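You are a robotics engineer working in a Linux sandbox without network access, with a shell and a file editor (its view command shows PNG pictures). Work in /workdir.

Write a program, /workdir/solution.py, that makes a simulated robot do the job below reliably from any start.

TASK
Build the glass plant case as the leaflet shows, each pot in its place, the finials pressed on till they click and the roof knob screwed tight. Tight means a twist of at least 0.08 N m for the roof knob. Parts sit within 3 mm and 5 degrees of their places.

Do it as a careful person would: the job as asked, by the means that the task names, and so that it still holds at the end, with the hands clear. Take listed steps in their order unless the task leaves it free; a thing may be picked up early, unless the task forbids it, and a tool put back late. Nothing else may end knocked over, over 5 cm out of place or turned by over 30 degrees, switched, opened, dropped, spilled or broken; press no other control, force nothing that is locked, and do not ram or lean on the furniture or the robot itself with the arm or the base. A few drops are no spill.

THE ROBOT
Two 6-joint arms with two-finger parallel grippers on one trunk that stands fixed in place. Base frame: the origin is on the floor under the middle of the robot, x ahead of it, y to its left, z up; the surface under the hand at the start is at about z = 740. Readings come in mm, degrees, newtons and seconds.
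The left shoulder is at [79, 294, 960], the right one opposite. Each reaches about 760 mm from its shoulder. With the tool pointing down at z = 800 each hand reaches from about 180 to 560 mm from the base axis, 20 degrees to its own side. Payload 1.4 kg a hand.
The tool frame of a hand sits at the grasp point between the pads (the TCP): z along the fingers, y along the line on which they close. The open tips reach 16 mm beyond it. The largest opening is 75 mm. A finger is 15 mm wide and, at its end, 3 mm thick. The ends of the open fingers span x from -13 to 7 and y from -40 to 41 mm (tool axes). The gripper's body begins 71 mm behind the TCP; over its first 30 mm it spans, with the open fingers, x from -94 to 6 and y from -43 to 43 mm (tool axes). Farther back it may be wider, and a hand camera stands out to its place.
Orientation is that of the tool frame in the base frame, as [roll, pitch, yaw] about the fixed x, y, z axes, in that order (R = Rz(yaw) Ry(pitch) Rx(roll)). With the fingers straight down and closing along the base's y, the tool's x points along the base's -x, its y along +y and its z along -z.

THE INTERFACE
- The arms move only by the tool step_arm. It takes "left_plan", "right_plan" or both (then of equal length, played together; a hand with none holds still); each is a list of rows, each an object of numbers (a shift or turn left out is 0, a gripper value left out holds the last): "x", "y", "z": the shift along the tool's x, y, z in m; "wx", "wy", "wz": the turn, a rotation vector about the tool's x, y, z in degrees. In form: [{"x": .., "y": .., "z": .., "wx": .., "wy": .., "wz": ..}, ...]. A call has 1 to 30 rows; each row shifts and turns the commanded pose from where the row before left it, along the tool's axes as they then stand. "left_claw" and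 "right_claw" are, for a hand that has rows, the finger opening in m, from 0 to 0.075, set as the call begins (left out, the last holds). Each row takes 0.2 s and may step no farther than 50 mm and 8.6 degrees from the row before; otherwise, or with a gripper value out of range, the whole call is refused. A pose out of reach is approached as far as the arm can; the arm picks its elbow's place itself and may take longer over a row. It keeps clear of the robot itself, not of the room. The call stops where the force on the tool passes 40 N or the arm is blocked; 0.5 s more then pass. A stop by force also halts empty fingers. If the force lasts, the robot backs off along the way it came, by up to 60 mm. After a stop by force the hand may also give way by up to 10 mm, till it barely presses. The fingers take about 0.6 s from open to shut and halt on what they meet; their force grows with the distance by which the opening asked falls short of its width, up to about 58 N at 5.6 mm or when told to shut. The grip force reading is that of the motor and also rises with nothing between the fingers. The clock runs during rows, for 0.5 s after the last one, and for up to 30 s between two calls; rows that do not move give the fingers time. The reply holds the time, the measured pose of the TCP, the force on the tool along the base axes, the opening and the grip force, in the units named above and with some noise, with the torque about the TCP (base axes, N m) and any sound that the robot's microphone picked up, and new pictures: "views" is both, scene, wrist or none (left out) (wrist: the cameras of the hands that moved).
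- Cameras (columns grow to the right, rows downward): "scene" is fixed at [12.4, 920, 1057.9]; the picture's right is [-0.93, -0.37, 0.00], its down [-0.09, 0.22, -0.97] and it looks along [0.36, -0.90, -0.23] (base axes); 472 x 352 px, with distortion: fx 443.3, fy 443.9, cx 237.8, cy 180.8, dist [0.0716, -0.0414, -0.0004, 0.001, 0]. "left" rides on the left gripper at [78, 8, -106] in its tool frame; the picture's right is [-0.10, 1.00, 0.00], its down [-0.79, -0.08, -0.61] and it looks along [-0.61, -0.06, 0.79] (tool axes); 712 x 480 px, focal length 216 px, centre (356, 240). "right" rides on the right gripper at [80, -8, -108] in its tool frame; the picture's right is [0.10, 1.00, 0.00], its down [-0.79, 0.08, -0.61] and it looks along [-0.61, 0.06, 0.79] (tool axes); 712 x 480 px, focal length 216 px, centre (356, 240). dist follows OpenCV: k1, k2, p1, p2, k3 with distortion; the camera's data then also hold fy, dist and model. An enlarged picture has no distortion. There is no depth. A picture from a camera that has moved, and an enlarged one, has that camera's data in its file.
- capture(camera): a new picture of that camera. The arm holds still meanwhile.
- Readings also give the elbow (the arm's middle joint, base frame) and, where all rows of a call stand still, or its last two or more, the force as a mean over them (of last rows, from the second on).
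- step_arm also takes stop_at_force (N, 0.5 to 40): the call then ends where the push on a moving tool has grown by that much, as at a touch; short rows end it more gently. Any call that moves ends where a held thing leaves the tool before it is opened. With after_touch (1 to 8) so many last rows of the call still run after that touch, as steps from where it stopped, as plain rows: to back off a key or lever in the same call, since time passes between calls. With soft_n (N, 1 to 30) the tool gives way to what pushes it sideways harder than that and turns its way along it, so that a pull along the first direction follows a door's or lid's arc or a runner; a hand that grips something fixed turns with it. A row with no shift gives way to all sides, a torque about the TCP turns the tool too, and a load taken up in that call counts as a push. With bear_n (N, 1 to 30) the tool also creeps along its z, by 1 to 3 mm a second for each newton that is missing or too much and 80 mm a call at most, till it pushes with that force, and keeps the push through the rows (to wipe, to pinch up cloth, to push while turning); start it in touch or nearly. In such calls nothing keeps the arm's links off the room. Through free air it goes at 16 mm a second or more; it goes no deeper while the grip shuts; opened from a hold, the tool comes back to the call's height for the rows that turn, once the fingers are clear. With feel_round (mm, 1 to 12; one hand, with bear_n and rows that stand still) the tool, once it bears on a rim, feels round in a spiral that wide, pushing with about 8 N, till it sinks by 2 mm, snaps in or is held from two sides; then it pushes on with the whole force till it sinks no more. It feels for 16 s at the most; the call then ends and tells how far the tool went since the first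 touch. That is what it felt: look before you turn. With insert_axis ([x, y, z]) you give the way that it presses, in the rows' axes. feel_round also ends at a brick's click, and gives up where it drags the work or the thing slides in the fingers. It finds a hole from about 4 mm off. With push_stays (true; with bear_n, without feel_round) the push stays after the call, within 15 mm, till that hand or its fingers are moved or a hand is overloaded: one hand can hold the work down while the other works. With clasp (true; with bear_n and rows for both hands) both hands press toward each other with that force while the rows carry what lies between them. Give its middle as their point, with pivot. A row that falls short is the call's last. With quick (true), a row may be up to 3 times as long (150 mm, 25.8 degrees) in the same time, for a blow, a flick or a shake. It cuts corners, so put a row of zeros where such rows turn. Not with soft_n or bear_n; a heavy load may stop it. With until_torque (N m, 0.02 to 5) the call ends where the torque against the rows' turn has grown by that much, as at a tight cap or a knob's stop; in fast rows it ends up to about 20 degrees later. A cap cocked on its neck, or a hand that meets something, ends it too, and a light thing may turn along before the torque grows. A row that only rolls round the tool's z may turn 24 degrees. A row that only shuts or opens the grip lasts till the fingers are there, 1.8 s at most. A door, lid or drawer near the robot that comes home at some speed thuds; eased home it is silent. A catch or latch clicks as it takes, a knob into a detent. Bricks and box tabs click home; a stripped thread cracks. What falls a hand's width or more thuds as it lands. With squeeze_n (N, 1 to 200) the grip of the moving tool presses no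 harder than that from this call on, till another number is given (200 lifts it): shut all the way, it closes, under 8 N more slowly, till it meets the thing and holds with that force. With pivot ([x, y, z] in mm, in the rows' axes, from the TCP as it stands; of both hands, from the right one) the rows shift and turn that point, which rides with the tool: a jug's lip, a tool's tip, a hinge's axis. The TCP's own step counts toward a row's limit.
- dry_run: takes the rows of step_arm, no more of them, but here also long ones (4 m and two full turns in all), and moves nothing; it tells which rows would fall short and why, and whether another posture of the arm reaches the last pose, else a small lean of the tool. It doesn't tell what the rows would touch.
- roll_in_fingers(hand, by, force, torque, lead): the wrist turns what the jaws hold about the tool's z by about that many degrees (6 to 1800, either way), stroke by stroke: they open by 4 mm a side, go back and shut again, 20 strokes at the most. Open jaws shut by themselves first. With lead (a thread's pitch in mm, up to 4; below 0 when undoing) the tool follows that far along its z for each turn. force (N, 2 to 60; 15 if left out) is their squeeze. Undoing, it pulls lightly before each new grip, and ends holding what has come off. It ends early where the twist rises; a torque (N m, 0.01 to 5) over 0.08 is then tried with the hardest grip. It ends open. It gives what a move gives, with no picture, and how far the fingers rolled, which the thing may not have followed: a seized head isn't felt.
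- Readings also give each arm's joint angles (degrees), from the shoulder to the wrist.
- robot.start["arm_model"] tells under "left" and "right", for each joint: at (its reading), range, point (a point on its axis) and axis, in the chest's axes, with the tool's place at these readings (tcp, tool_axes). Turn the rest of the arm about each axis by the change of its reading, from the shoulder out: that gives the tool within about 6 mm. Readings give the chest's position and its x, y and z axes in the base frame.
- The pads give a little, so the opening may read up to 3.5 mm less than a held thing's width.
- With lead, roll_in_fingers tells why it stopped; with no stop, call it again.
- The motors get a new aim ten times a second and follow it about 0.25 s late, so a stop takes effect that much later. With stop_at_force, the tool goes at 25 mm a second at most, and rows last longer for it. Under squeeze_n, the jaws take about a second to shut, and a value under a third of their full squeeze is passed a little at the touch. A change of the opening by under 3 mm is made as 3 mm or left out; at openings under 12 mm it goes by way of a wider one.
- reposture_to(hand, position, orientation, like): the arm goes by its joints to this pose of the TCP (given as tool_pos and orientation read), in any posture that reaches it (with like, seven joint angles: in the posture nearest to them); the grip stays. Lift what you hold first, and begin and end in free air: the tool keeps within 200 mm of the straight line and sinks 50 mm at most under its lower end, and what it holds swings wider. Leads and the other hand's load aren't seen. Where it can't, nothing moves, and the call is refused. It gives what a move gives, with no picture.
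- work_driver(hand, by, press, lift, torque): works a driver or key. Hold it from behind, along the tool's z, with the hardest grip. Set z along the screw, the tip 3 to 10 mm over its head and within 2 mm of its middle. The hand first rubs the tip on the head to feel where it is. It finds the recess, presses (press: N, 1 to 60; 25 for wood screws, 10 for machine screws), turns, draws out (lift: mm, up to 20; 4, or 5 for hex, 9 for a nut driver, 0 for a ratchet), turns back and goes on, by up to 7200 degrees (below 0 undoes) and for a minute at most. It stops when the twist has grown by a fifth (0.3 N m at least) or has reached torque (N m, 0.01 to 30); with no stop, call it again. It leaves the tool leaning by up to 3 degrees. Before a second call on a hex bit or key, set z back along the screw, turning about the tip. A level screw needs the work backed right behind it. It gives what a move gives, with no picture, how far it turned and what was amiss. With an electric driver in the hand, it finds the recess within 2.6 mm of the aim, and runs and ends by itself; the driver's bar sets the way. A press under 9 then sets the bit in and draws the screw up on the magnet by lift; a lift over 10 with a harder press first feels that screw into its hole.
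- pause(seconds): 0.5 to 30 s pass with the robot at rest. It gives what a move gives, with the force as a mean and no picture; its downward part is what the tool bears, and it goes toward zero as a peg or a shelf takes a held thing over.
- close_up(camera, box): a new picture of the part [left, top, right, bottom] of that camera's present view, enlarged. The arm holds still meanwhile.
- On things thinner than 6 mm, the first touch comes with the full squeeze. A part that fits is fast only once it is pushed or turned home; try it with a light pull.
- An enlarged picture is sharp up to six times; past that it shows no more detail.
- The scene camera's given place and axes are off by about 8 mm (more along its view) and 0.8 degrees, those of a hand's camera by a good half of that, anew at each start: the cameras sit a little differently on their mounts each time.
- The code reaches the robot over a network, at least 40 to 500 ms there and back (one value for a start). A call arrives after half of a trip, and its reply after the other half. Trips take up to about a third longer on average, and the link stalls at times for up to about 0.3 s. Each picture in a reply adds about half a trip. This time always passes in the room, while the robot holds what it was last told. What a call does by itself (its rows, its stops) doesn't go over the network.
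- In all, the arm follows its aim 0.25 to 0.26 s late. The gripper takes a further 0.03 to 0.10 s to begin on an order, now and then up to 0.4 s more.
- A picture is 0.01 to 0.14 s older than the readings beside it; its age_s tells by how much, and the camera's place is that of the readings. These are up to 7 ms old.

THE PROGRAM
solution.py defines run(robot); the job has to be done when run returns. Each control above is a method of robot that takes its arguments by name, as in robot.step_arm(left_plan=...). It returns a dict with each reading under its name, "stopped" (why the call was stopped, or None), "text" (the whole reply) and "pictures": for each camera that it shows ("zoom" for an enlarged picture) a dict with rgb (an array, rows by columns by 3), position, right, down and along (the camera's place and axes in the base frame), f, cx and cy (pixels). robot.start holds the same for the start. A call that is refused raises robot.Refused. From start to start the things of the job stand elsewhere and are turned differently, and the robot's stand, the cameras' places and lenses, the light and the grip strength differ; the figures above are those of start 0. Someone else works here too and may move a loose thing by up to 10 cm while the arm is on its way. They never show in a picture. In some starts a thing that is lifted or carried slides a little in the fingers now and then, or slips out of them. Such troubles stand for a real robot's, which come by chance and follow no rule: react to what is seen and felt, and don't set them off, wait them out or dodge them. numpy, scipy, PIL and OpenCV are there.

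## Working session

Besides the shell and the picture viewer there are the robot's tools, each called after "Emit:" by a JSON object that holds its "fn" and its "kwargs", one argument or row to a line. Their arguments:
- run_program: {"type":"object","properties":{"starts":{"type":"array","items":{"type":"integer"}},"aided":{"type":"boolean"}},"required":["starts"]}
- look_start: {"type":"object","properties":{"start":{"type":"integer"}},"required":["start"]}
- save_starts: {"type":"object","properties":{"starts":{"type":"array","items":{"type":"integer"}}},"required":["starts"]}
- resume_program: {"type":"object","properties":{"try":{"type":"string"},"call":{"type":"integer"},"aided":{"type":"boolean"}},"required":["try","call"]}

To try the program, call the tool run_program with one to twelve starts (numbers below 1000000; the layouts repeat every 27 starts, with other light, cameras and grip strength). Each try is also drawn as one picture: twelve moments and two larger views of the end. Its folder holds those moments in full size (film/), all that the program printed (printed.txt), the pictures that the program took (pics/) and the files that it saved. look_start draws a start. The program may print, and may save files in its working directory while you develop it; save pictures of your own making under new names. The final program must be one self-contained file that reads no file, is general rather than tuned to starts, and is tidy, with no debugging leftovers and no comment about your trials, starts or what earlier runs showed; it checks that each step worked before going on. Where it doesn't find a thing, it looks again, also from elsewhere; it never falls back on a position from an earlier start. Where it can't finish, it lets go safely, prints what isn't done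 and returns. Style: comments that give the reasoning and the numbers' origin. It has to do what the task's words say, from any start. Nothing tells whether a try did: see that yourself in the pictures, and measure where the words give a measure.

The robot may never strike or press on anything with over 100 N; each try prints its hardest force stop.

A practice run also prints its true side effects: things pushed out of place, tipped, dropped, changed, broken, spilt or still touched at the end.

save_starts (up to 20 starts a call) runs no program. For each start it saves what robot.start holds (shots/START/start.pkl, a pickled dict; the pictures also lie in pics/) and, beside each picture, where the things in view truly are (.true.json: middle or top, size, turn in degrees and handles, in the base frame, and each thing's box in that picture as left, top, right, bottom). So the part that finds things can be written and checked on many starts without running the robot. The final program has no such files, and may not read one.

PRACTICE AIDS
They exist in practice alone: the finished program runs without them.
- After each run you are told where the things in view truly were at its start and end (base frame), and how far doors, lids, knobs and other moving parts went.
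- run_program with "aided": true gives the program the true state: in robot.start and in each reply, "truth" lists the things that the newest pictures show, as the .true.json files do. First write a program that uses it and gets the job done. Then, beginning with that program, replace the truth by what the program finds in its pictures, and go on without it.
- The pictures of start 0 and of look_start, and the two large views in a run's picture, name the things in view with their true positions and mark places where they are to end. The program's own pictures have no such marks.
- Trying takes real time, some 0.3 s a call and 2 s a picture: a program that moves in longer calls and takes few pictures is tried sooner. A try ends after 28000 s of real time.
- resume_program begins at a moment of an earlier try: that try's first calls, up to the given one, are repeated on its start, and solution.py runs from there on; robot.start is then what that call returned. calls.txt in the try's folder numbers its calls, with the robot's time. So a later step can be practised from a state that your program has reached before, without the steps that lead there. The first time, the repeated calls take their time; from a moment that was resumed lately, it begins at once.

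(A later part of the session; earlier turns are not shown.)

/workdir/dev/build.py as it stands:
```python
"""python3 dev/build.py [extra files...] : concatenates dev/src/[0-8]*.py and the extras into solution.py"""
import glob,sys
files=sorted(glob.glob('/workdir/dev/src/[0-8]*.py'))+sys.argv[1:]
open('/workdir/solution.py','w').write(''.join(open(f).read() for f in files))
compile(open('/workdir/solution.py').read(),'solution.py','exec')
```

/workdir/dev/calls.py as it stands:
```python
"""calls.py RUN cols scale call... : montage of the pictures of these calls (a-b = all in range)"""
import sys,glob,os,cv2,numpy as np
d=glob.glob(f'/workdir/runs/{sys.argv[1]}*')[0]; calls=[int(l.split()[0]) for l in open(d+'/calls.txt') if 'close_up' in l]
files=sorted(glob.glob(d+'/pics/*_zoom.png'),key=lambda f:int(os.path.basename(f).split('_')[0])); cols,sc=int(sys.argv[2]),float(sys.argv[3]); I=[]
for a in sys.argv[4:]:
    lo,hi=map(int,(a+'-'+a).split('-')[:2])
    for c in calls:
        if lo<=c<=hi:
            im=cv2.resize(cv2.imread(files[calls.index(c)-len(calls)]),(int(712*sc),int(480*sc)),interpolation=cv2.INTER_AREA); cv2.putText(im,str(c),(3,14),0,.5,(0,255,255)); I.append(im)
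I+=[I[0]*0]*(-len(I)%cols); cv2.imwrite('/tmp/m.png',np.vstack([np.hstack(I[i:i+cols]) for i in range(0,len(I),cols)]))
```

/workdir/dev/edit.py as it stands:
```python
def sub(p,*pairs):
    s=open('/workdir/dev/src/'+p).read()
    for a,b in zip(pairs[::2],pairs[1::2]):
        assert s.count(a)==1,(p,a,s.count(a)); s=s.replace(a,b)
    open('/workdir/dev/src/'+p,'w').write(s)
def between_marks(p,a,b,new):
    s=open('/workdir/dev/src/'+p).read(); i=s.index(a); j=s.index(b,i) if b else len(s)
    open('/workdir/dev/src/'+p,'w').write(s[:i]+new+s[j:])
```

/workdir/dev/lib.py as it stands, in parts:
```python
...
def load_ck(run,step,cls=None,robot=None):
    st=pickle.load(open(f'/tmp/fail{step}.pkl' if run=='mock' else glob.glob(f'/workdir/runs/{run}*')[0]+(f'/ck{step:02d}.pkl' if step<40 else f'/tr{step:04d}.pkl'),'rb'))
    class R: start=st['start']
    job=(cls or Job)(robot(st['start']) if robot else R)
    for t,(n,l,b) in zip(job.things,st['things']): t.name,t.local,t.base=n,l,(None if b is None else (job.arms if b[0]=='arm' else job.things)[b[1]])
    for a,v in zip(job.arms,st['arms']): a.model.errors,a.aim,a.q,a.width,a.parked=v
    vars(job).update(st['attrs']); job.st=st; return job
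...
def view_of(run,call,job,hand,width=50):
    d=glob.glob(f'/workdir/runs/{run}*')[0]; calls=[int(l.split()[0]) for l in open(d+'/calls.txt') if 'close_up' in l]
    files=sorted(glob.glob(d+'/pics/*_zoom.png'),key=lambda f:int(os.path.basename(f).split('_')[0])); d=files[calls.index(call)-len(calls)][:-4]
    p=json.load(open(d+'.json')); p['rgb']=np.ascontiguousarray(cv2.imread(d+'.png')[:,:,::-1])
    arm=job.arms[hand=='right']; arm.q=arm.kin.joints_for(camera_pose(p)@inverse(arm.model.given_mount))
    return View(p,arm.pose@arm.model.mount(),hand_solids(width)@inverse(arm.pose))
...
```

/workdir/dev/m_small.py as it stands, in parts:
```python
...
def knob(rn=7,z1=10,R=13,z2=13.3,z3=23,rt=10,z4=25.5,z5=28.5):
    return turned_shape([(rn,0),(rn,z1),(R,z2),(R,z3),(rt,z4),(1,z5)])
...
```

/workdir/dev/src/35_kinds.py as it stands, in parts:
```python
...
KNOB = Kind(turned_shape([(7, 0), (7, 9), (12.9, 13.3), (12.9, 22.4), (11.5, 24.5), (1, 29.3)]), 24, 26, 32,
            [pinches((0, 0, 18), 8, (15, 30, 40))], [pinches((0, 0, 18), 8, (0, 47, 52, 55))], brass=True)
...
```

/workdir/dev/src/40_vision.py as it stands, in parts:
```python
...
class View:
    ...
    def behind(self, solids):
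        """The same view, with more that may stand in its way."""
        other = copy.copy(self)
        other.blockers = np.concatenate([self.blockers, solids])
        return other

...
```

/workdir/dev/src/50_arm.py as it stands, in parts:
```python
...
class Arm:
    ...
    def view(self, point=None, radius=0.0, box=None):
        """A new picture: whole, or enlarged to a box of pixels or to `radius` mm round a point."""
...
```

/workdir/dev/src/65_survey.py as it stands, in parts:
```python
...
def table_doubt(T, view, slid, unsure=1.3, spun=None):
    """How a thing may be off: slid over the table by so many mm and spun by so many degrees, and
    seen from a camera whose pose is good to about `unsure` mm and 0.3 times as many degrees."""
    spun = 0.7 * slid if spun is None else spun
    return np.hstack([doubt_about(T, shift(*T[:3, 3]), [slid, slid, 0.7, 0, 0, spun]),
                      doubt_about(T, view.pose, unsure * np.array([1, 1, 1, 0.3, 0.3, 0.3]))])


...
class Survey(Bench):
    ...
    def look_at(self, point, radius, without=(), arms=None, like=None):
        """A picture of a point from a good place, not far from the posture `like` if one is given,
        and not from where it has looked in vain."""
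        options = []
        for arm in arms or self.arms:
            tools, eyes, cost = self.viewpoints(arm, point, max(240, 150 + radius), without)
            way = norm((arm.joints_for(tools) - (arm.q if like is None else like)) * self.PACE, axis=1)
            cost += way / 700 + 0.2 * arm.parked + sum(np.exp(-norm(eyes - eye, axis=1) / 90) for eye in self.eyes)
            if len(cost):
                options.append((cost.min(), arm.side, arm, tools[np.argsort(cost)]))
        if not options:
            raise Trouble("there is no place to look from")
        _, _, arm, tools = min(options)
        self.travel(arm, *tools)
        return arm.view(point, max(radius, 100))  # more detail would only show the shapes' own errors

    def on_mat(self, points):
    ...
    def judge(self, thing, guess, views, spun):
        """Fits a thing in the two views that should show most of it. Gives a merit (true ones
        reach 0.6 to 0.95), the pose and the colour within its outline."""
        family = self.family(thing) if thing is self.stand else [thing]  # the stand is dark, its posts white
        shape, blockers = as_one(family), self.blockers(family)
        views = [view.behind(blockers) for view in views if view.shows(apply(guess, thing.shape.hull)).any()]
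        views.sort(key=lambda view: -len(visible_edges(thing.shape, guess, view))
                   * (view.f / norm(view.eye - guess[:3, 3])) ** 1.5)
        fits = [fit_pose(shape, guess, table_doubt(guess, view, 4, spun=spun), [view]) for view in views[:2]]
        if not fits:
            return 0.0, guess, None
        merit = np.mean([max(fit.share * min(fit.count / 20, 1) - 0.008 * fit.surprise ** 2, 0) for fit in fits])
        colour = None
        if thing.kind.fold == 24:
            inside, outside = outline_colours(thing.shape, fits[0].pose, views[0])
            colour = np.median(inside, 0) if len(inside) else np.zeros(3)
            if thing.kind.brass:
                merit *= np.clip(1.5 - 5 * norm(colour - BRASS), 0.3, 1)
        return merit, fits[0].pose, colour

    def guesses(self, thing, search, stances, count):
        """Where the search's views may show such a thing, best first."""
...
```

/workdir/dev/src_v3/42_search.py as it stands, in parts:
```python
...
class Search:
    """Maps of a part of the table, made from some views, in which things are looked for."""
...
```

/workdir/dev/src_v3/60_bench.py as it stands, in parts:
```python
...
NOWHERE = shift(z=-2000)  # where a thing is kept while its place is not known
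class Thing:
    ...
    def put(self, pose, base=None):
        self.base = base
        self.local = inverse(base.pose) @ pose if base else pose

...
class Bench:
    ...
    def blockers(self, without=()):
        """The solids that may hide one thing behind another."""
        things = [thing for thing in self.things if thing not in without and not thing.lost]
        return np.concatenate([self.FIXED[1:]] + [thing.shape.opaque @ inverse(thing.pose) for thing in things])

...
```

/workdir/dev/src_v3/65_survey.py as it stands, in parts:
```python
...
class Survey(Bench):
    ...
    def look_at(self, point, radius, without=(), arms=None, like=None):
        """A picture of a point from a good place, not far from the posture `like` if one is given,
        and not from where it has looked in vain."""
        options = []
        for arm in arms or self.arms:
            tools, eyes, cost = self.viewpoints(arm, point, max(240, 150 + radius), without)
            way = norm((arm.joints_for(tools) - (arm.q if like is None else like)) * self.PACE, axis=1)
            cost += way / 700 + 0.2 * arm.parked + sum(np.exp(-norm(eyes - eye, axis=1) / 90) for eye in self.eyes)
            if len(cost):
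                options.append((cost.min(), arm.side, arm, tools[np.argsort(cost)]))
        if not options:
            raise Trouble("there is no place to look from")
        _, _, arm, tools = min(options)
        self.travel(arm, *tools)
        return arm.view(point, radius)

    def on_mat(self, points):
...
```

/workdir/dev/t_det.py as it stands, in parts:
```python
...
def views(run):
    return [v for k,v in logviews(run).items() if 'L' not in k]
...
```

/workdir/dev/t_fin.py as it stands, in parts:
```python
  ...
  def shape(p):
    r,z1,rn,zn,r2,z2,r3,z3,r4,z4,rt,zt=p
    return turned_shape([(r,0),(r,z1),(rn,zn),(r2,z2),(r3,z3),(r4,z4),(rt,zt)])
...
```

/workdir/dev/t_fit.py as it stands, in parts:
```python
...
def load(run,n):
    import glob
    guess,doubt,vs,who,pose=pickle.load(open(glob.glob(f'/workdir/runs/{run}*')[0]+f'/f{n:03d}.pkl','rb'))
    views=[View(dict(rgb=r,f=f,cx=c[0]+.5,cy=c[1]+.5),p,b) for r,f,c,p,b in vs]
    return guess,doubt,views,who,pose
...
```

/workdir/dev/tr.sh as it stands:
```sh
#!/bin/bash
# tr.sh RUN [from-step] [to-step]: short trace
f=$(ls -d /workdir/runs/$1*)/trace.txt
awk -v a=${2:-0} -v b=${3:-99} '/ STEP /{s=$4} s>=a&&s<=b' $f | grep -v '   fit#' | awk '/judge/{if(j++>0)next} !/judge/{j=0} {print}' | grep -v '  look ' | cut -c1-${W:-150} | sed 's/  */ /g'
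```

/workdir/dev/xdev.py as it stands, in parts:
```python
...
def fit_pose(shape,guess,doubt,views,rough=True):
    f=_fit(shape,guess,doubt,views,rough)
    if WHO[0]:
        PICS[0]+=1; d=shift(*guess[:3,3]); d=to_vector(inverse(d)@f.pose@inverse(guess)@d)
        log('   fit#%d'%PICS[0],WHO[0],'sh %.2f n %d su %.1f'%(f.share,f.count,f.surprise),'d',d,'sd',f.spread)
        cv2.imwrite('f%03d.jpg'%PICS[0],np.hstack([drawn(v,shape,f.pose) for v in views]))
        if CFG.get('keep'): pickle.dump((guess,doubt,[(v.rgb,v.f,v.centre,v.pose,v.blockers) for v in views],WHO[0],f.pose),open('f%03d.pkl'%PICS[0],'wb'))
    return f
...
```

View /tmp/m.png

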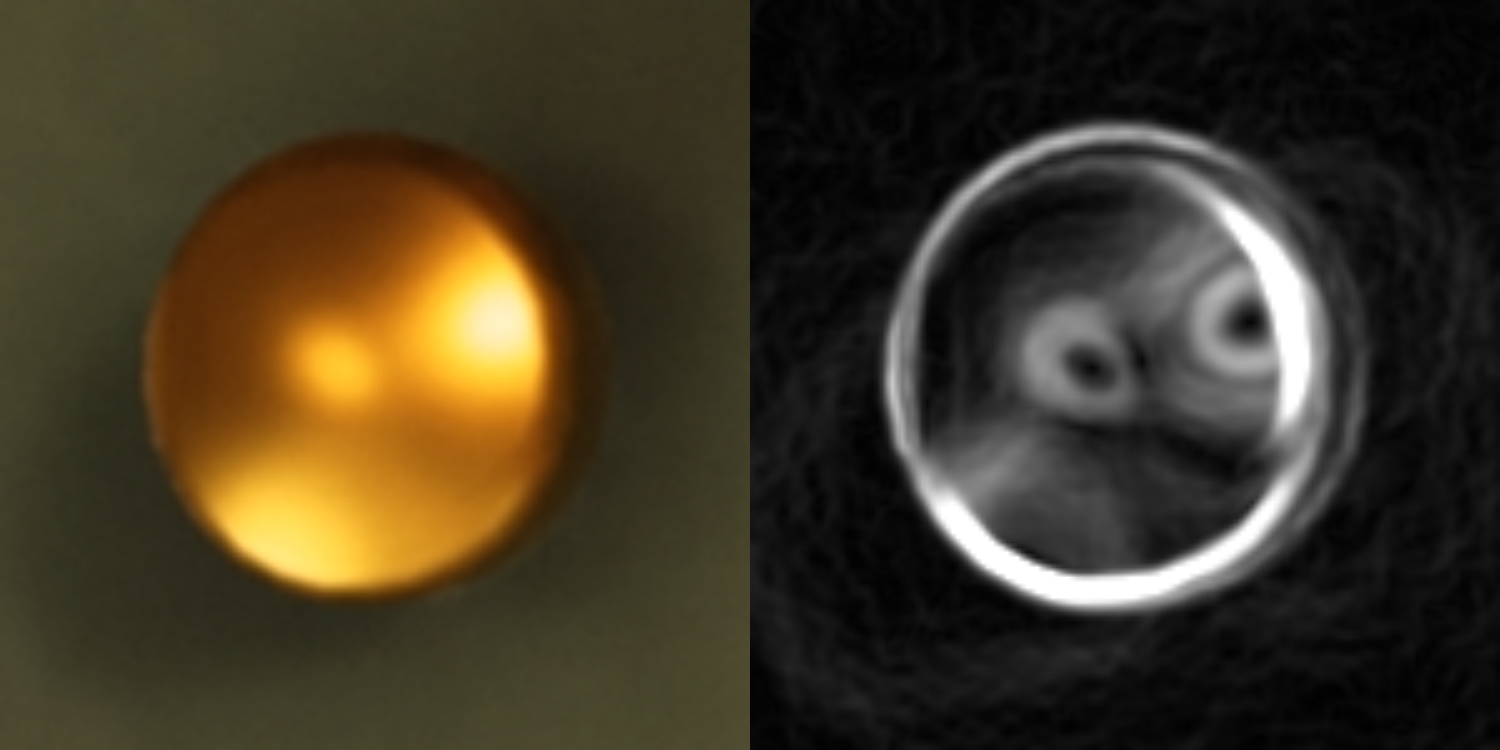

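```bash
cd /workdir/dev; cat > e1.py <<'EOF'
from edit import *
sub('65_survey.py','''        return arm.view(point, max(radius, 100))  # more detail would only show the shapes' own errors
''','''        return arm.view(point, radius)
''','''        fits = [fit_pose(shape, guess, table_doubt(guess, view, 4, spun=spun), [view]) for view in views[:2]]
''','''        unsure = 3 if thing.kind.brass else 1.3  # its dark rim can make brass look smaller, so farther
        fits = [fit_pose(shape, guess, table_doubt(guess, view, 4, unsure, spun), [view]) for view in views[:2]]
''')
EOF
./py e1.py
cat > t2.py <<'EOF'
from lib import *
job=load_ck('036',1)
T0=job.knob.pose; print(T0[:3,3])
job.knob.put(NOWHERE)
v=view_of('036',67,job,'left',0)
w=v.behind(job.blockers())
s=Search([w],4,T0[:2,3],[KNOB.shape.radius+30]*2)
print([(round(m,2),p[:3,3].round()) for m,p,c in job.guesses(job.knob,s,KNOB.stances,4)])
EOF
./py t2.py; cat xdev.py cfg.py; ./py mock.py 4 2>&1 | tail -5
```

```text
[315.06  35.92 740.  ]
[(np.float64(0.64), array([312.,  30., 733.])), (0.0, array([    0.,     0., -2000.])), (np.float64(0.0), array([289.,  26., 734.]))]


# ======================= development harness (never in the final file) =======================
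import pickle,time,os,traceback,json
np.set_printoptions(precision=2,suppress=True,linewidth=200)
CFG=json.load(open('/workdir/dev/cfg.json'))
T0=time.time(); LOGF=open('trace.txt','w'); PICS=[0]
def log(*a): print('[%d %.0fs]'%(Proxy.calls,time.time()-T0),*a,file=LOGF,flush=True)
class Proxy:
    calls=0
    def __init__(s,robot,start): s.robot,s.start,s.Refused=robot,start,robot.Refused
    def __getattr__(s,name):
        f=getattr(s.robot,name)
        def call(**k):
            r=f(**k); Proxy.calls+=1; Proxy.last=r
            extra=[l for l in r['text'].split('\n') if not l.startswith(('left_','right_','clock','chest','left joints','right joints','stops so far'))] if name!='close_up' else []
            if r.get('stopped') or extra: log('  !',name,r.get('stopped'),extra)
            return r
        return call
def state(job):
    ref=lambda b:None if b is None else ('arm',job.arms.index(b)) if b in job.arms else ('thing',job.things.index(b))
    return dict(things=[(t.name,t.local,ref(t.base)) for t in job.things],arms=[(a.model.errors,a.aim,a.q,a.width,a.parked) for a in job.arms],
        attrs={k:v for k,v in vars(job).items() if k in('mat','barred','kept_clear','coming','front','rack_home')},start=job.arms[0].robot.start,calls=Proxy.calls)
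def restore(job,st):
    for t,(n,l,b) in zip(job.things,st['things']): t.name,t.local,t.base=n,l,(None if b is None else (job.arms if b[0]=='arm' else job.things)[b[1]])
    for a,v in zip(job.arms,st['arms']): a.model.errors,a.aim,a.q,a.width,a.parked=v
    if job.roof.base: job.roof.local[2,3]=137
    vars(job).update(st['attrs'])
def drawn(view,shape,T):
    img=np.ascontiguousarray(view.rgb[:,:,::-1]); E=visible_edges(shape,T,view)
    if len(E):
        px,n,_=edge_slopes(view,T,E); o,f=view.edge_offsets(px,n,2)
        for (u,v),ok in zip(px,f&(abs(o)<1.1)): cv2.circle(img,(int(round(u*8)),int(round(v*8))),7,(255,0,255) if ok else (255,255,0),-1,cv2.LINE_AA,3)
    return img
_fit=fit_pose; WHO=['']
def fit_pose(shape,guess,doubt,views,rough=True):
    f=_fit(shape,guess,doubt,views,rough)
    if WHO[0]:
        PICS[0]+=1; d=shift(*guess[:3,3]); d=to_vector(inverse(d)@f.pose@inverse(guess)@d)
        log('   fit#%d'%PICS[0],WHO[0],'sh %.2f n %d su %.1f'%(f.share,f.count,f.surprise),'d',d,'sd',f.spread)
        cv2.imwrite('f%03d.jpg'%PICS[0],np.hstack([drawn(v,shape,f.pose) for v in views]))
        if CFG.get('keep'): pickle.dump((guess,doubt,[(v.rgb,v.f,v.centre,v.pose,v.blockers) for v in views],WHO[0],f.pose),open('f%03d.pkl'%PICS[0],'wb'))
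    return f
def wrap(cls,name,before=None,after=None):
    f=getattr(cls,name)
    def g(self,*a,**k):
        if before: before(self,*a,**k)
        try: r=f(self,*a,**k)
        finally:
            if name=='see': WHO[0]=''
        if after: after(self,r,*a,**k)
        return r
    setattr(cls,name,g)
def _leg(s,l,t=None,*a,**k):
    if l is None: return log(' no leg')
    t=t if isinstance(t,Thing) else s.plinth; A=t.pose@l.grip; B=l.seat.pose@l.spin@l.grip
    log(' leg',t.name,l.arm.hand,'from',A[:3,3].round(),'lean %.0f'%(180-lean_of(A)),'to',B[:3,3].round(),'lean %.0f'%(180-lean_of(B)),l.seat.base.name if l.seat.base else 'table')
wrap(Job,'plan',after=_leg); wrap(Job,'best_site',after=_leg)
wrap(Job,'see',before=lambda s,things,*a,**k:WHO.__setitem__(0,things[0].name+('(held)' if things[0].base in s.arms else '')))
wrap(Job,'lower',after=lambda s,h,arm,*a:log('  lowered h %.1f lag %.1f'%(h,arm.lag),'F',arm.force))
wrap(Job,'look_at',after=lambda s,v,p,*a,**k:log('  look',np.round(p)))
wrap(Job,'find',after=lambda s,r,things,*a:log(' find',things[0].name,r,*[np.round(t.middle[:2]) for t in things]))
wrap(Job,'judge',after=lambda s,r,t,g,views,*a:len(views)==1 and r[0]>.3 and log('    judge',t.name,'%.2f'%r[0],r[1][:3,3],r[2]))
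def _knob(s,r,arm,knob):
    log('  first turn done, joints',arm.q,'F',arm.force,'Tz',arm.twist)
    if CFG.get('moves'):
        try: g=s.see_both(arm,knob,s.seats[KNOB]); log('  knob rel seat',to_vector(inverse(g)@knob.pose))
        except Trouble: pass
wrap(Job,'start_thread',before=lambda s,arm,knob:log('  first turn from',arm.q),after=_knob)
wrap(Job,'see_both',after=lambda s,g,arm,t,seat:CFG.get('moves') and log('   rel seat',place_of(inverse(g)@t.pose,(0,0,0))))
_tr=Trouble.__init__
class Halt(Exception): pass
NTR=[0]; JOB=[None]
def _trouble(s,*a):
    log('  TROUBLE',*a); _tr(s,*a); NTR[0]+='no hand can' not in a[0]
    pickle.dump(state(JOB[0]),open('tr%04d.pkl'%Proxy.calls,'wb'))
    if NTR[0]>=CFG.get('halt',999): raise Halt(*a)
Trouble.__init__=_trouble
def _play(a,r,rows,opening=None,**k):
    if CFG.get('moves'): log('      mv',len(rows),'at',a.pose[:3,3],'lag',a.pose[:3,3]-a.aimed[:3,3],'rot %.1f'%gap(a.pose,a.aimed)[1],'F',a.force,'w',a.width,'Tz',a.twist)
wrap(Arm,'play',after=_play)
def run(robot):
    st=pickle.load(open(CFG['ck'],'rb')) if CFG.get('ck') and robot.start['clock']>0 else None

    log('begin',time.strftime('%H:%M:%S'))
    job=JOB[0]=Job(Proxy(robot,st['start'] if st else robot.start)); first=0
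    if st: restore(job,st); Proxy.calls=st['calls']; first=st['step']
    try:
        for i,(name,step) in enumerate(list(job.steps())+[('end',lambda:None)]):
            if i<first: continue
            pickle.dump(dict(state(job),step=i),open('ck%02d.pkl'%i,'wb')); log('STEP',i,name)
            if i>=CFG.get('until',99): break
            if CFG.get('extra') and i==CFG.get('extra_at',first): exec(open(CFG['extra']).read(),dict(globals(),job=job)); break
            step()
        print('reached step',i,'calls',Proxy.calls,'real %.0f'%(time.time()-T0),'cpu %.0f'%time.process_time())
    except Exception: print('step',i,name,'call',Proxy.calls,traceback.format_exc()[-700:])
"""python3 dev/cfg.py key=value ... : writes cfg.json and builds the dev program. ck=RUN:STEP resumes"""
import sys,json,subprocess,pickle,glob
c={}
for a in sys.argv[1:]:
    k,v=a.split('=')
    if k=='ck':
        r,s=v.split(':'); d=glob.glob(f'/workdir/runs/{r}*')[0]; v=f'{d}/ck{int(s):02d}.pkl'; print('try',d.split('/')[-1],'call',pickle.load(open(v,'rb'))['calls'])
    c[k]=int(v) if v.isdigit() else v
json.dump(c,open('/workdir/dev/cfg.json','w')); subprocess.run(['python3','/workdir/dev/build.py','/workdir/dev/xdev.py'],check=True)
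4 OK | sim 1234 pics 142 cpu 35 site [360. 108.] 177 rack 0 drags plin fram pane pane | kno2 pot5 gri1 roo2 fra3 fin6 pos4 pan4
```

```bash
cd /workdir; python3 dev/cfg.py halt=10
```

```text
(no output)
```

Emit:
{"fn": "run_program", "kwargs": {
  "starts": [31]
}}

```text
start 31: the program ran to its end; ended at 1866 s after 973 calls; force stops 0; side effects: none; picture: runs/037_start31/film.png
truly, at the start (base frame, mm): case plinth middle [537.0, 69.0, 752.0], turned -41.0 degrees; pot grid middle [377.0, 344.0, 758.0], turned 21.0 degrees; orange thumb pot middle [645.0, 505.0, 773.0], turned 19.0 degrees; blue thumb pot middle [361.0, 463.0, 773.0], turned -173.0 degrees; yellow thumb pot middle [324.0, 181.0, 773.0], turned 20.0 degrees; white thumb pot middle [429.0, 549.0, 773.0], turned -4.0 degrees; corner post middle [456.0, -308.0, 819.0], turned -94.0 degrees; corner post middle [501.0, -312.0, 819.0], turned -94.0 degrees; corner post middle [547.0, -315.0, 819.0], turned -94.0 degrees; corner post middle [593.0, -318.0, 819.0], turned -94.0 degrees; short pane middle [531.0, 361.0, 799.0], turned -96.0 degrees; short pane middle [566.0, 358.0, 799.0], turned -96.0 degrees; long pane middle [602.0, 354.0, 799.0], turned -96.0 degrees; long pane middle [638.0, 350.0, 799.0], turned -96.0 degrees; top frame middle [324.0, -92.0, 745.0], turned -94.0 degrees; glazed roof middle [523.0, -139.0, 775.0], turned 2.0 degrees
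truly, at the end (base frame, mm): case plinth middle [403.0, 90.0, 752.0], turned -6.0 degrees; pot grid middle [403.0, 90.0, 764.0], turned -6.0 degrees; orange thumb pot middle [369.0, 114.0, 779.0], turned 43.0 degrees; blue thumb pot middle [441.0, 108.0, 779.0], turned -69.0 degrees; yellow thumb pot middle [366.0, 72.0, 779.0], turned -116.0 degrees; white thumb pot middle [436.0, 64.0, 779.0], turned -8.0 degrees; corner post middle [488.0, 136.0, 821.0], turned -6.0 degrees; corner post middle [476.0, 27.0, 821.0], turned -96.0 degrees; corner post middle [329.0, 153.0, 821.0], turned -6.0 degrees; corner post middle [317.0, 44.0, 821.0], turned -6.0 degrees; short pane middle [323.0, 98.0, 818.0], turned 84.0 degrees; short pane middle [482.0, 80.0, 818.0], turned 84.0 degrees; long pane middle [409.0, 144.0, 818.0], turned 174.0 degrees; long pane middle [397.0, 35.0, 818.0], turned 174.0 degrees; top frame middle [403.0, 90.0, 879.0], turned -7.0 degrees; glazed roof middle [402.0, 90.0, 912.0], turned -7.0 degrees
reached step 24 calls 973 real 1983 cpu 132
```

View /workdir/runs/037_start31/film.png

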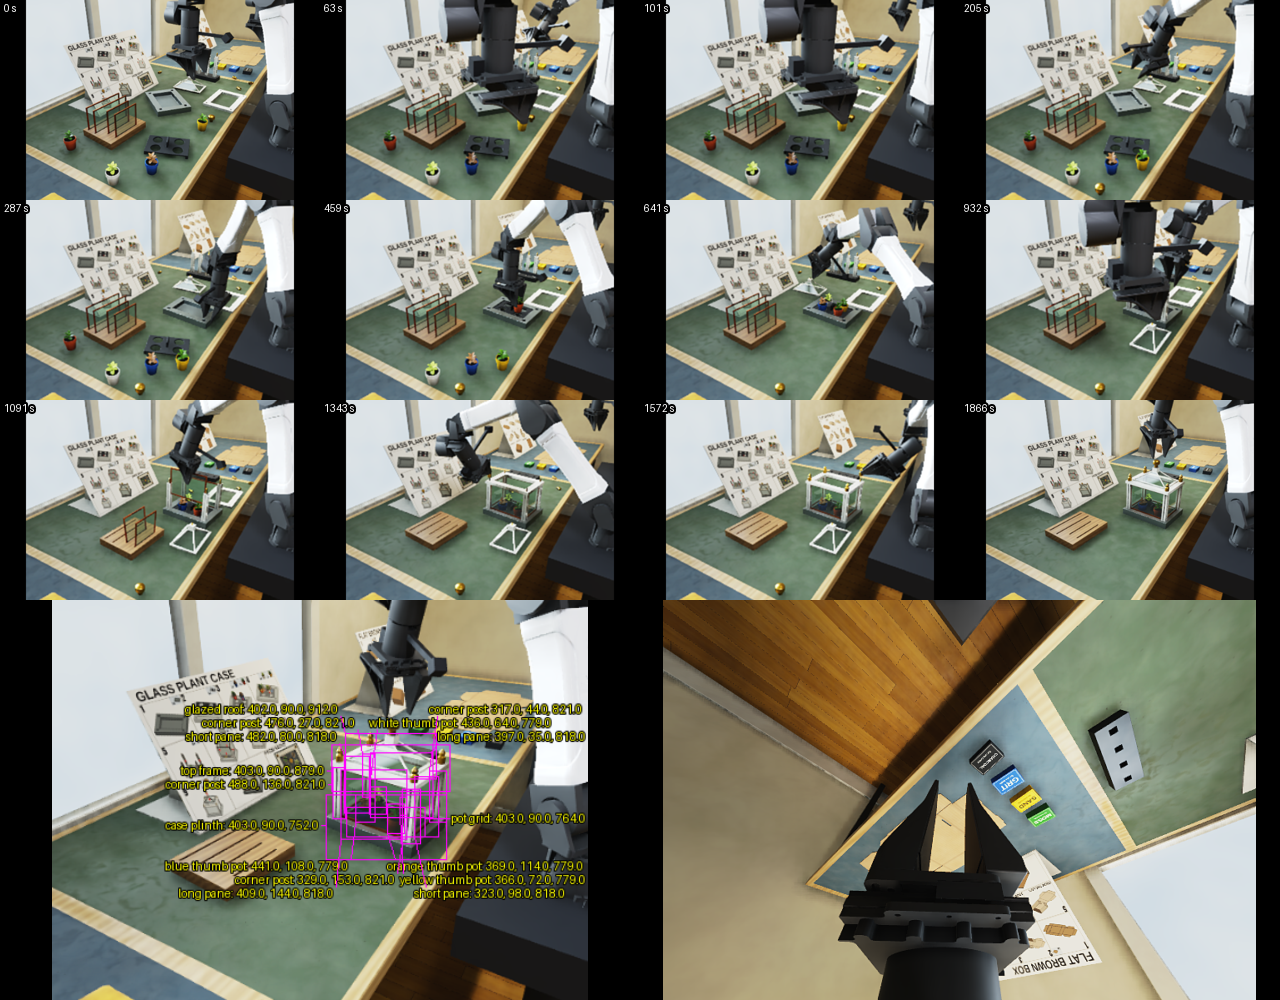

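```bash
cd /workdir; W=125 dev/tr.sh 037 | grep -v 'judge.* 0\.[6789]' | grep -v ' find '
```

```text
[0 0s] begin 01:43:09
[0 0s] STEP 0 finding the parts
[61 89s] STEP 1 bringing the plinth within reach
[61 94s] leg plinth left from [491. 150. 766.] lean 0 to [298. 147. 766.] lean 0 table
[61 95s] leg knob left from [314. 113. 767.] lean 15 to [352. 526. 767.] lean 15 table
[61 97s] leg knob left from [314. 113. 767.] lean 15 to [340. 546. 767.] lean 15 table
[72 117s] lowered h -0.5 lag 4.5 F [-2. -0.6 14.9]
[74 120s] leg yellow pot left from [320. 182. 782.] lean 0 to [310. 418. 782.] lean 0 table
[74 122s] leg yellow pot left from [320. 182. 782.] lean 0 to [292. 405. 782.] lean 0 table
[85 135s] lowered h -0.4 lag 4.6 F [ 0.9 -3.2 22.5]
[99 158s] leg plinth left from [332. 128. 766.] lean 0 to [299. 149. 766.] lean 0 table
[112 177s] leg plinth left from [322. 132. 766.] lean 0 to [299. 149. 766.] lean 0 table
[125 194s] leg plinth left from [320. 133. 766.] lean 0 to [299. 148. 766.] lean 0 table
[138 214s] leg plinth left from [321. 133. 766.] lean 0 to [299. 149. 766.] lean 0 table
[150 233s] leg plinth left from [321. 132. 766.] lean 0 to [299. 149. 766.] lean 0 table
[162 252s] leg plinth left from [321. 133. 766.] lean 0 to [299. 148. 766.] lean 0 table
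[174 270s] leg plinth left from [320. 133. 766.] lean 0 to [299. 149. 766.] lean 0 table
[186 286s] STEP 2 the grid
[186 286s] leg grid left from [372. 350. 772.] lean 0 to [402. 98. 778.] lean 0 plinth
[205 311s] lowered h -1.9 lag 6.4 F [-1.6 0.3 13. ]
[208 314s] STEP 3 the orange pot
[208 316s] leg orange pot left from [640. 507. 781.] lean 40 to [430. 259. 781.] lean 40 table
[220 333s] lowered h -1.4 lag 2.1 F [-3. 1.6 9.5]
[222 336s] leg orange pot left from [433. 253. 782.] lean 0 to [368. 118. 788.] lean 0 plinth
[236 356s] lowered h -0.9 lag 5.1 F [ 3.8 -0.7 12.8]
[239 360s] STEP 4 the blue pot
[239 360s] leg blue pot left from [358. 466. 782.] lean 0 to [439. 111. 788.] lean 0 plinth
[254 383s] lowered h -0.5 lag 4.2 F [1.1 0.6 9. ]
[257 387s] STEP 5 the yellow pot
[257 387s] leg yellow pot left from [292. 405. 782.] lean 0 to [363. 74. 788.] lean 0 plinth
[272 413s] lowered h -0.9 lag 4.6 F [ 0.6 -2.2 12.6]
[275 417s] STEP 6 the white pot
[275 417s] leg white pot left from [428. 551. 782.] lean 0 to [435. 67. 788.] lean 0 plinth
[289 440s] lowered h -1.0 lag 4.8 F [-1.1 0.2 8.6]
[292 444s] STEP 7 the posts
[292 445s] leg roof right from [ 522. -140. 807.] lean 15 to [551. -65. 807.] lean 15 table
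[306 465s] lowered h 0.8 lag 5.2 F [-3.8 -2.2 8.8]
[310 474s] TROUBLE no hand can carry the finial
[310 475s] leg roof right from [545. -62. 807.] lean 30 to [585. -60. 807.] lean 30 table
[322 495s] lowered h 0.2 lag 4.4 F [-2.9 -0.4 6.9]
[326 505s] TROUBLE no hand can carry the finial
[326 506s] leg roof left from [582. -60. 805.] lean 44 to [323. 282. 805.] lean 44 table
[339 531s] lowered h 0.1 lag 4.8 F [ 1. 3.6 12.9]
[344 540s] leg frame right from [ 376. -104. 757.] lean 44 to [ 687. -266. 757.] lean 44 table
[366 573s] lowered h 1.3 lag 0.3 F [-4.3 -1.2 3.4]
[380 591s] leg frame right from [ 613. -230. 758.] lean 30 to [ 396. -132. 758.] lean 30 table
[393 613s] lowered h 0.6 lag 5.8 F [-0.6 -1.8 14.8]
[397 620s] leg finial right from [ 653. -222. 758.] lean 35 to [ 490. -102. 758.] lean 35 table
[413 641s] lowered h 2.5 lag 6.1 F [-1.7 -2.3 7. ]
[415 643s] STEP 8 the posts
[415 644s] leg post right from [ 455. -306. 857.] lean 46 to [486. 139. 859.] lean 46 plinth
[434 667s] lowered h 12.8 lag 11.8 F [-3.5 -3.5 8.1]
[448 684s] lowered h -2.0 lag 9.0 F [-4.4 -4.9 6.4]
[451 688s] STEP 9 the posts
[451 688s] leg post right from [ 499. -311. 857.] lean 24 to [475. 29. 859.] lean 24 plinth
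[466 707s] lowered h -0.3 lag 5.7 F [2.1 2.3 7.8]
[469 711s] STEP 10 the posts
[469 711s] leg post right from [ 548. -313. 857.] lean 24 to [327. 155. 859.] lean 24 plinth
[486 732s] lowered h 13.5 lag 9.6 F [-1.7 -2.7 12.2]
[499 746s] lowered h -1.4 lag 4.0 F [-0.6 1.7 10.8]
[502 750s] STEP 11 the posts
[502 750s] leg post right from [ 594. -316. 857.] lean 24 to [316. 46. 859.] lean 24 plinth
[521 774s] lowered h -0.3 lag 3.5 F [ 0.8 -0.8 11.6]
[524 778s] STEP 12 the panes
[539 797s] leg pane left from [553. 358. 819.] lean 19 to [392. 38. 838.] lean 19 plinth
[545 802s] ! step_arm None ['left hand out of reach, approached as far as the arm can: row 1 (row 1: joint 4 at its end (1 
[573 851s] lowered h -2.4 lag 8.6 F [ 0.2 -0.6 15. ]
[576 855s] STEP 13 the panes
[576 855s] leg pane left from [517. 359. 819.] lean 19 to [403. 148. 838.] lean 19 plinth
[604 890s] lowered h -1.1 lag 5.9 F [ 1.2 -0.2 7.9]
[607 894s] STEP 14 the panes
[607 894s] leg pane left from [481. 362. 819.] lean 27 to [481. 88. 838.] lean 27 plinth
[635 934s] lowered h -1.7 lag 8.4 F [ 3.3 -0.4 10.1]
[638 938s] STEP 15 the panes
[652 955s] leg pane left from [523. 358. 819.] lean 23 to [322. 105. 838.] lean 23 plinth
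[681 995s] lowered h -1.0 lag 6.4 F [-1.9 2.6 11.6]
[684 999s] STEP 16 the frame
[684 1000s] STEP 17 the frame
[684 1000s] leg frame right from [337. -45. 758.] lean 15 to [321. 97. 892.] lean 15 plinth
[707 1030s] lowered h -1.2 lag 2.4 F [1.4 2.3 4.8]
[710 1036s] STEP 18 the finials
[710 1037s] leg finial right from [ 275. -346. 758.] lean 0 to [439. -95. 758.] lean 0 table
[725 1054s] lowered h 0.6 lag 5.9 F [ 3. 1.3 12.8]
[727 1059s] leg finial left from [424. -88. 757.] lean 50 to [487. 148. 907.] lean 40 plinth
[743 1100s] lowered h 3.0 lag 7.0 F [6.2 1.5 2.6]
[745 1107s] leg finial left from [484. 140. 904.] lean 15 to [484. 140. 904.] lean 15 plinth
[752 1127s] ! step_arm None ['heard: snap']
[754 1133s] STEP 19 the finials
[754 1134s] leg finial right from [ 313. -253. 758.] lean 31 to [469. 20. 902.] lean 59 plinth
[772 1179s] lowered h 1.4 lag 5.6 F [-1.3 0. 3.8]
[774 1189s] leg finial left from [470. 33. 904.] lean 30 to [470. 33. 904.] lean 30 plinth
[784 1219s] ! step_arm None ['heard: snap']
[786 1228s] STEP 20 the finials
[786 1230s] leg finial right from [ 364. -381. 757.] lean 0 to [ 319. -188. 757.] lean 0 table
[801 1263s] lowered h 1.6 lag 6.0 F [ 0.3 0.2 18.6]
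[803 1269s] leg finial left from [ 318. -180. 757.] lean 50 to [320. 149. 907.] lean 40 plinth
[820 1317s] lowered h 5.5 lag 8.2 F [-1.4 -1.3 5.9]
[822 1328s] leg finial left from [325. 157. 904.] lean 15 to [325. 156. 904.] lean 15 plinth
[829 1347s] ! step_arm None ['heard: snap']
[831 1353s] STEP 21 the finials
[831 1355s] leg finial right from [489. -96. 758.] lean 0 to [ 309. -167. 758.] lean 0 table
[844 1387s] lowered h 0.7 lag 5.6 F [-0.4 3.9 22.9]
[846 1393s] leg finial left from [ 310. -157. 757.] lean 45 to [307. 42. 906.] lean 45 plinth
[863 1447s] lowered h 2.1 lag 10.5 F [-0.9 -1. 4.4]
[865 1458s] leg finial left from [314. 48. 904.] lean 15 to [314. 48. 904.] lean 15 plinth
[873 1483s] ! step_arm None ['heard: snap']
[875 1491s] STEP 22 the roof
[875 1491s] leg roof left from [323. 276. 807.] lean 15 to [398. 93. 944.] lean 15 plinth
[895 1539s] lowered h -0.3 lag 7.0 F [-1.3 -0.3 9.7]
[898 1548s] STEP 23 the knob
[898 1548s] leg knob left from [338. 546. 767.] lean 30 to [397. 90. 971.] lean 30 plinth
[917 1592s] lowered h -0.8 lag 7.3 F [ 1.2 -2.7 11.4]
[919 1597s] first turn from [ 37.97 18.87 84.49 61.24 117.84 64.04]
[920 1620s] first turn done, joints [ 24.09 29.14 69.84 82.47 60.1 -90.47] F [-1.5 0.2 4.8] Tz 0.03
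[922 1628s] ! step_arm None ['left hand out of reach, approached as far as the arm can: row 6 (row 6: joint 4 at its end (1
[970 1970s] ! step_arm stopped in row 11 (left hand): the torque grew by the amount asked; the commanded pose is now the me
[973 1983s] STEP 24 end
```

```bash
cd /workdir; python3 - <<'EOF'
import json,glob
for s in range(27):
    fs=glob.glob(f'shots/{s}/pics/*scene*.true.json')
    d=json.load(open(fs[0]))
    items=d if isinstance(d,list) else d.get('things',d)
    if s==0: print(json.dumps(items[0])[:600]); print([ (i.get('name')) for i in items]); print(d.keys() if isinstance(d,dict) else '')
    p=[i for i in items if 'plinth' in i['name']]
    print(s,[(i.get('middle'),i.get('turn')) for i in p],end='; ')
EOF
grep -E '^\[(8[5-9]|9[0-9]|1[0-2][0-9]) ' runs/037*/trace.txt | cut -c1-170 | head -30
```

```text
{"name": "case plinth", "centre": [496.0, 80.0, 752.0], "size": [196.0, 146.0, 24.0], "yaw": 24.0, "tilt": 0, "foot_top_z": [740.0, 764.0], "box": [127, 197, 221, 227]}
['case plinth', 'pot grid', 'orange thumb pot', 'blue thumb pot', 'yellow thumb pot', 'white thumb pot', 'corner post', 'corner post', 'corner post', 'corner post', 'short pane', 'short pane', 'long pane', 'long pane', 'top frame', 'glazed roof']
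dict_keys(['time_s', 'things'])
0 [(None, None)]; 1 [(None, None)]; 2 [(None, None)]; 3 [(None, None)]; 4 [(None, None)]; 5 [(None, None)]; 6 [(None, None)]; 7 [(None, None)]; 8 [(None, None)]; 9 [(None, None)]; 10 [(None, None)]; 11 [(None, None)]; 12 [(None, None)]; 13 [(None, None)]; 14 [(None, None)]; 15 [(None, None)]; 16 [(None, None)]; 17 [(None, None)]; 18 [(None, None)]; 19 [(None, None)]; 20 [(None, None)]; 21 [(None, None)]; 22 [(None, None)]; 23 [(None, None)]; 24 [(None, None)]; 25 [(None, None)]; 26 [(None, None)]; [85 135s]   lowered h -0.4 lag 4.6 F [ 0.9 -3.2 22.5]
[89 141s]   look [535.  71. 752.]
[89 141s]     judge plinth 0.97 [534.71  71.09 740.03] None
[91 143s]    fit#5 plinth sh 0.94 n 369 su 0.9 d [-0.37  0.8  -0.52 -0.14  0.07  0.06] sd [0.08 0.08 0.14 0.08 0.1  0.05]
[99 153s]   look [401.  90. 752.]
[99 154s]     judge plinth 0.89 [412.54  87.48 740.11] None
[99 158s]  leg plinth left from [332. 128. 766.] lean 0 to [299. 149. 766.] lean 0 table
[101 162s]   look [413.  88. 752.]
[101 162s]     judge plinth 0.95 [412.78  87.77 740.04] None
[103 164s]    fit#6 plinth sh 0.93 n 362 su 1.0 d [-2.08 -1.06 -0.25 -0.06  0.13 -0.18] sd [0.08 0.08 0.15 0.07 0.11 0.05]
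[112 172s]   look [394.  93. 752.]
[112 173s]     judge plinth 0.92 [402.4   91.28 739.85] None
[112 177s]  leg plinth left from [322. 132. 766.] lean 0 to [299. 149. 766.] lean 0 table
[114 179s]   look [402.  91. 752.]
[114 179s]     judge plinth 0.96 [402.4   91.8  739.76] None
[116 181s]    fit#7 plinth sh 0.94 n 378 su 0.7 d [-1.2  -0.18 -0.29 -0.1   0.17 -0.01] sd [0.08 0.08 0.13 0.07 0.1  0.05]
[125 190s]   look [394.  93. 752.]
[125 190s]     judge plinth 0.93 [401.17  92.02 740.06] None
[125 194s]  leg plinth left from [320. 133. 766.] lean 0 to [299. 148. 766.] lean 0 table
[127 197s]   look [401.  92. 752.]
[127 197s]     judge plinth 0.96 [401.32  92.13 739.86] None
[129 199s]    fit#8 plinth sh 0.94 n 368 su 0.8 d [-1.56 -1.1   0.1  -0.03  0.06 -0.16] sd [0.08 0.08 0.13 0.07 0.1  0.05]
```

View /workdir/start0/pics/000_scene.png

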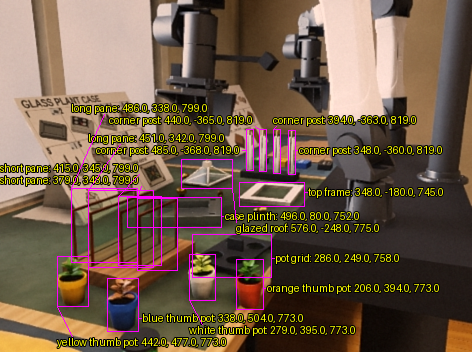

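```bash
cd /workdir; python3 - <<'EOF'
import json,glob
for s in range(27):
    p=[]
    for f in glob.glob(f'shots/{s}/pics/*.true.json'):
        p+=[i for i in json.load(open(f))['things'] if 'plinth' in i['name']]
    print(s,[(i['centre'][:2],i['yaw']) for i in p[:1]],end='; ')
EOF
ls dev/*.png dev/*.jpg /tmp/*leaf* 2>/dev/null | head; ls runs | head -40
```

```text
0 [([496.0, 80.0], 24.0)]; 1 [([476.0, 82.0], -86.0)]; 2 [([437.0, 200.0], -90.0)]; 3 [([337.0, 0.0], -90.0)]; 4 [([537.0, 69.0], -41.0)]; 5 [([475.0, 198.0], -102.0)]; 6 [([567.0, 74.0], 175.0)]; 7 [([514.0, 91.0], 154.0)]; 8 [([446.0, -45.0], 29.0)]; 9 [([511.0, 55.0], 102.0)]; 10 [([351.0, 90.0], 172.0)]; 11 [([296.0, 63.0], -63.0)]; 12 [([518.0, 95.0], -36.0)]; 13 [([456.0, 112.0], -1.0)]; 14 [([445.0, 94.0], -96.0)]; 15 [([422.0, -113.0], -96.0)]; 16 [([365.0, -16.0], -89.0)]; 17 [([360.0, 42.0], -101.0)]; 18 [([450.0, 93.0], -1.0)]; 19 [([376.0, 65.0], 69.0)]; 20 [([357.0, -69.0], -168.0)]; 21 [([516.0, 116.0], -174.0)]; 22 [([378.0, 136.0], -93.0)]; 23 [([464.0, -33.0], 110.0)]; 24 [([406.0, 56.0], -59.0)]; 25 [([387.0, 150.0], -90.0)]; 26 [([506.0, 123.0], -107.0)]; 003_start6
004_start4
005_start6
006_start3
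007_start3
007_start30
008_start3
009_start3
010_start3
011_start12
011_start3
012_start26
012_start3
012_start9
013_start0
013_start1
013_start10
013_start11
013_start13
013_start14
013_start2
013_start4
013_start5
013_start6
013_start7
013_start8
014_start0
015_start0
016_start0
017_start0
018_start15
019_start0
020_start0
021_start0
022_start0
023_start0
024_start0
025_start0
026_start0
027_start0
```

```bash
cd /workdir; ls runs/037*/ | head -30 | tr '\n' ' '; ls runs/037*/pics | wc -l; ls runs/037*/pics | head -40 | tr '\n' ' '; ls runs/00[0-9]*/pics | head -5; cd dev; python3 calls.py 037 4 0.5 5-40
```

```text
calls.txt ck00.pkl ck01.pkl ck02.pkl ck03.pkl ck04.pkl ck05.pkl ck06.pkl ck07.pkl ck08.pkl ck09.pkl ck10.pkl ck11.pkl ck12.pkl ck13.pkl ck14.pkl ck15.pkl ck16.pkl ck17.pkl ck18.pkl ck19.pkl ck20.pkl ck21.pkl ck22.pkl ck23.pkl ck24.pkl f001.jpg f002.jpg f003.jpg f004.jpg 436
000_left.json 000_left.png 000_right.json 000_right.png 000_scene.json 000_scene.png 002_zoom.json 002_zoom.png 004_zoom.json 004_zoom.png 008_zoom.json 008_zoom.png 011_zoom.json 011_zoom.png 013_zoom.json 013_zoom.png 016_zoom.json 016_zoom.png 019_zoom.json 019_zoom.png 022_zoom.json 022_zoom.png 024_zoom.json 024_zoom.png 026_zoom.json 026_zoom.png 030_zoom.json 030_zoom.png 033_zoom.json 033_zoom.png 036_zoom.json 036_zoom.png 039_zoom.json 039_zoom.png 042_zoom.json 042_zoom.png 045_zoom.json 045_zoom.png 049_zoom.json 049_zoom.png runs/003_start6/pics:
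000_left.json
000_left.png
000_right.json
000_right.png
```

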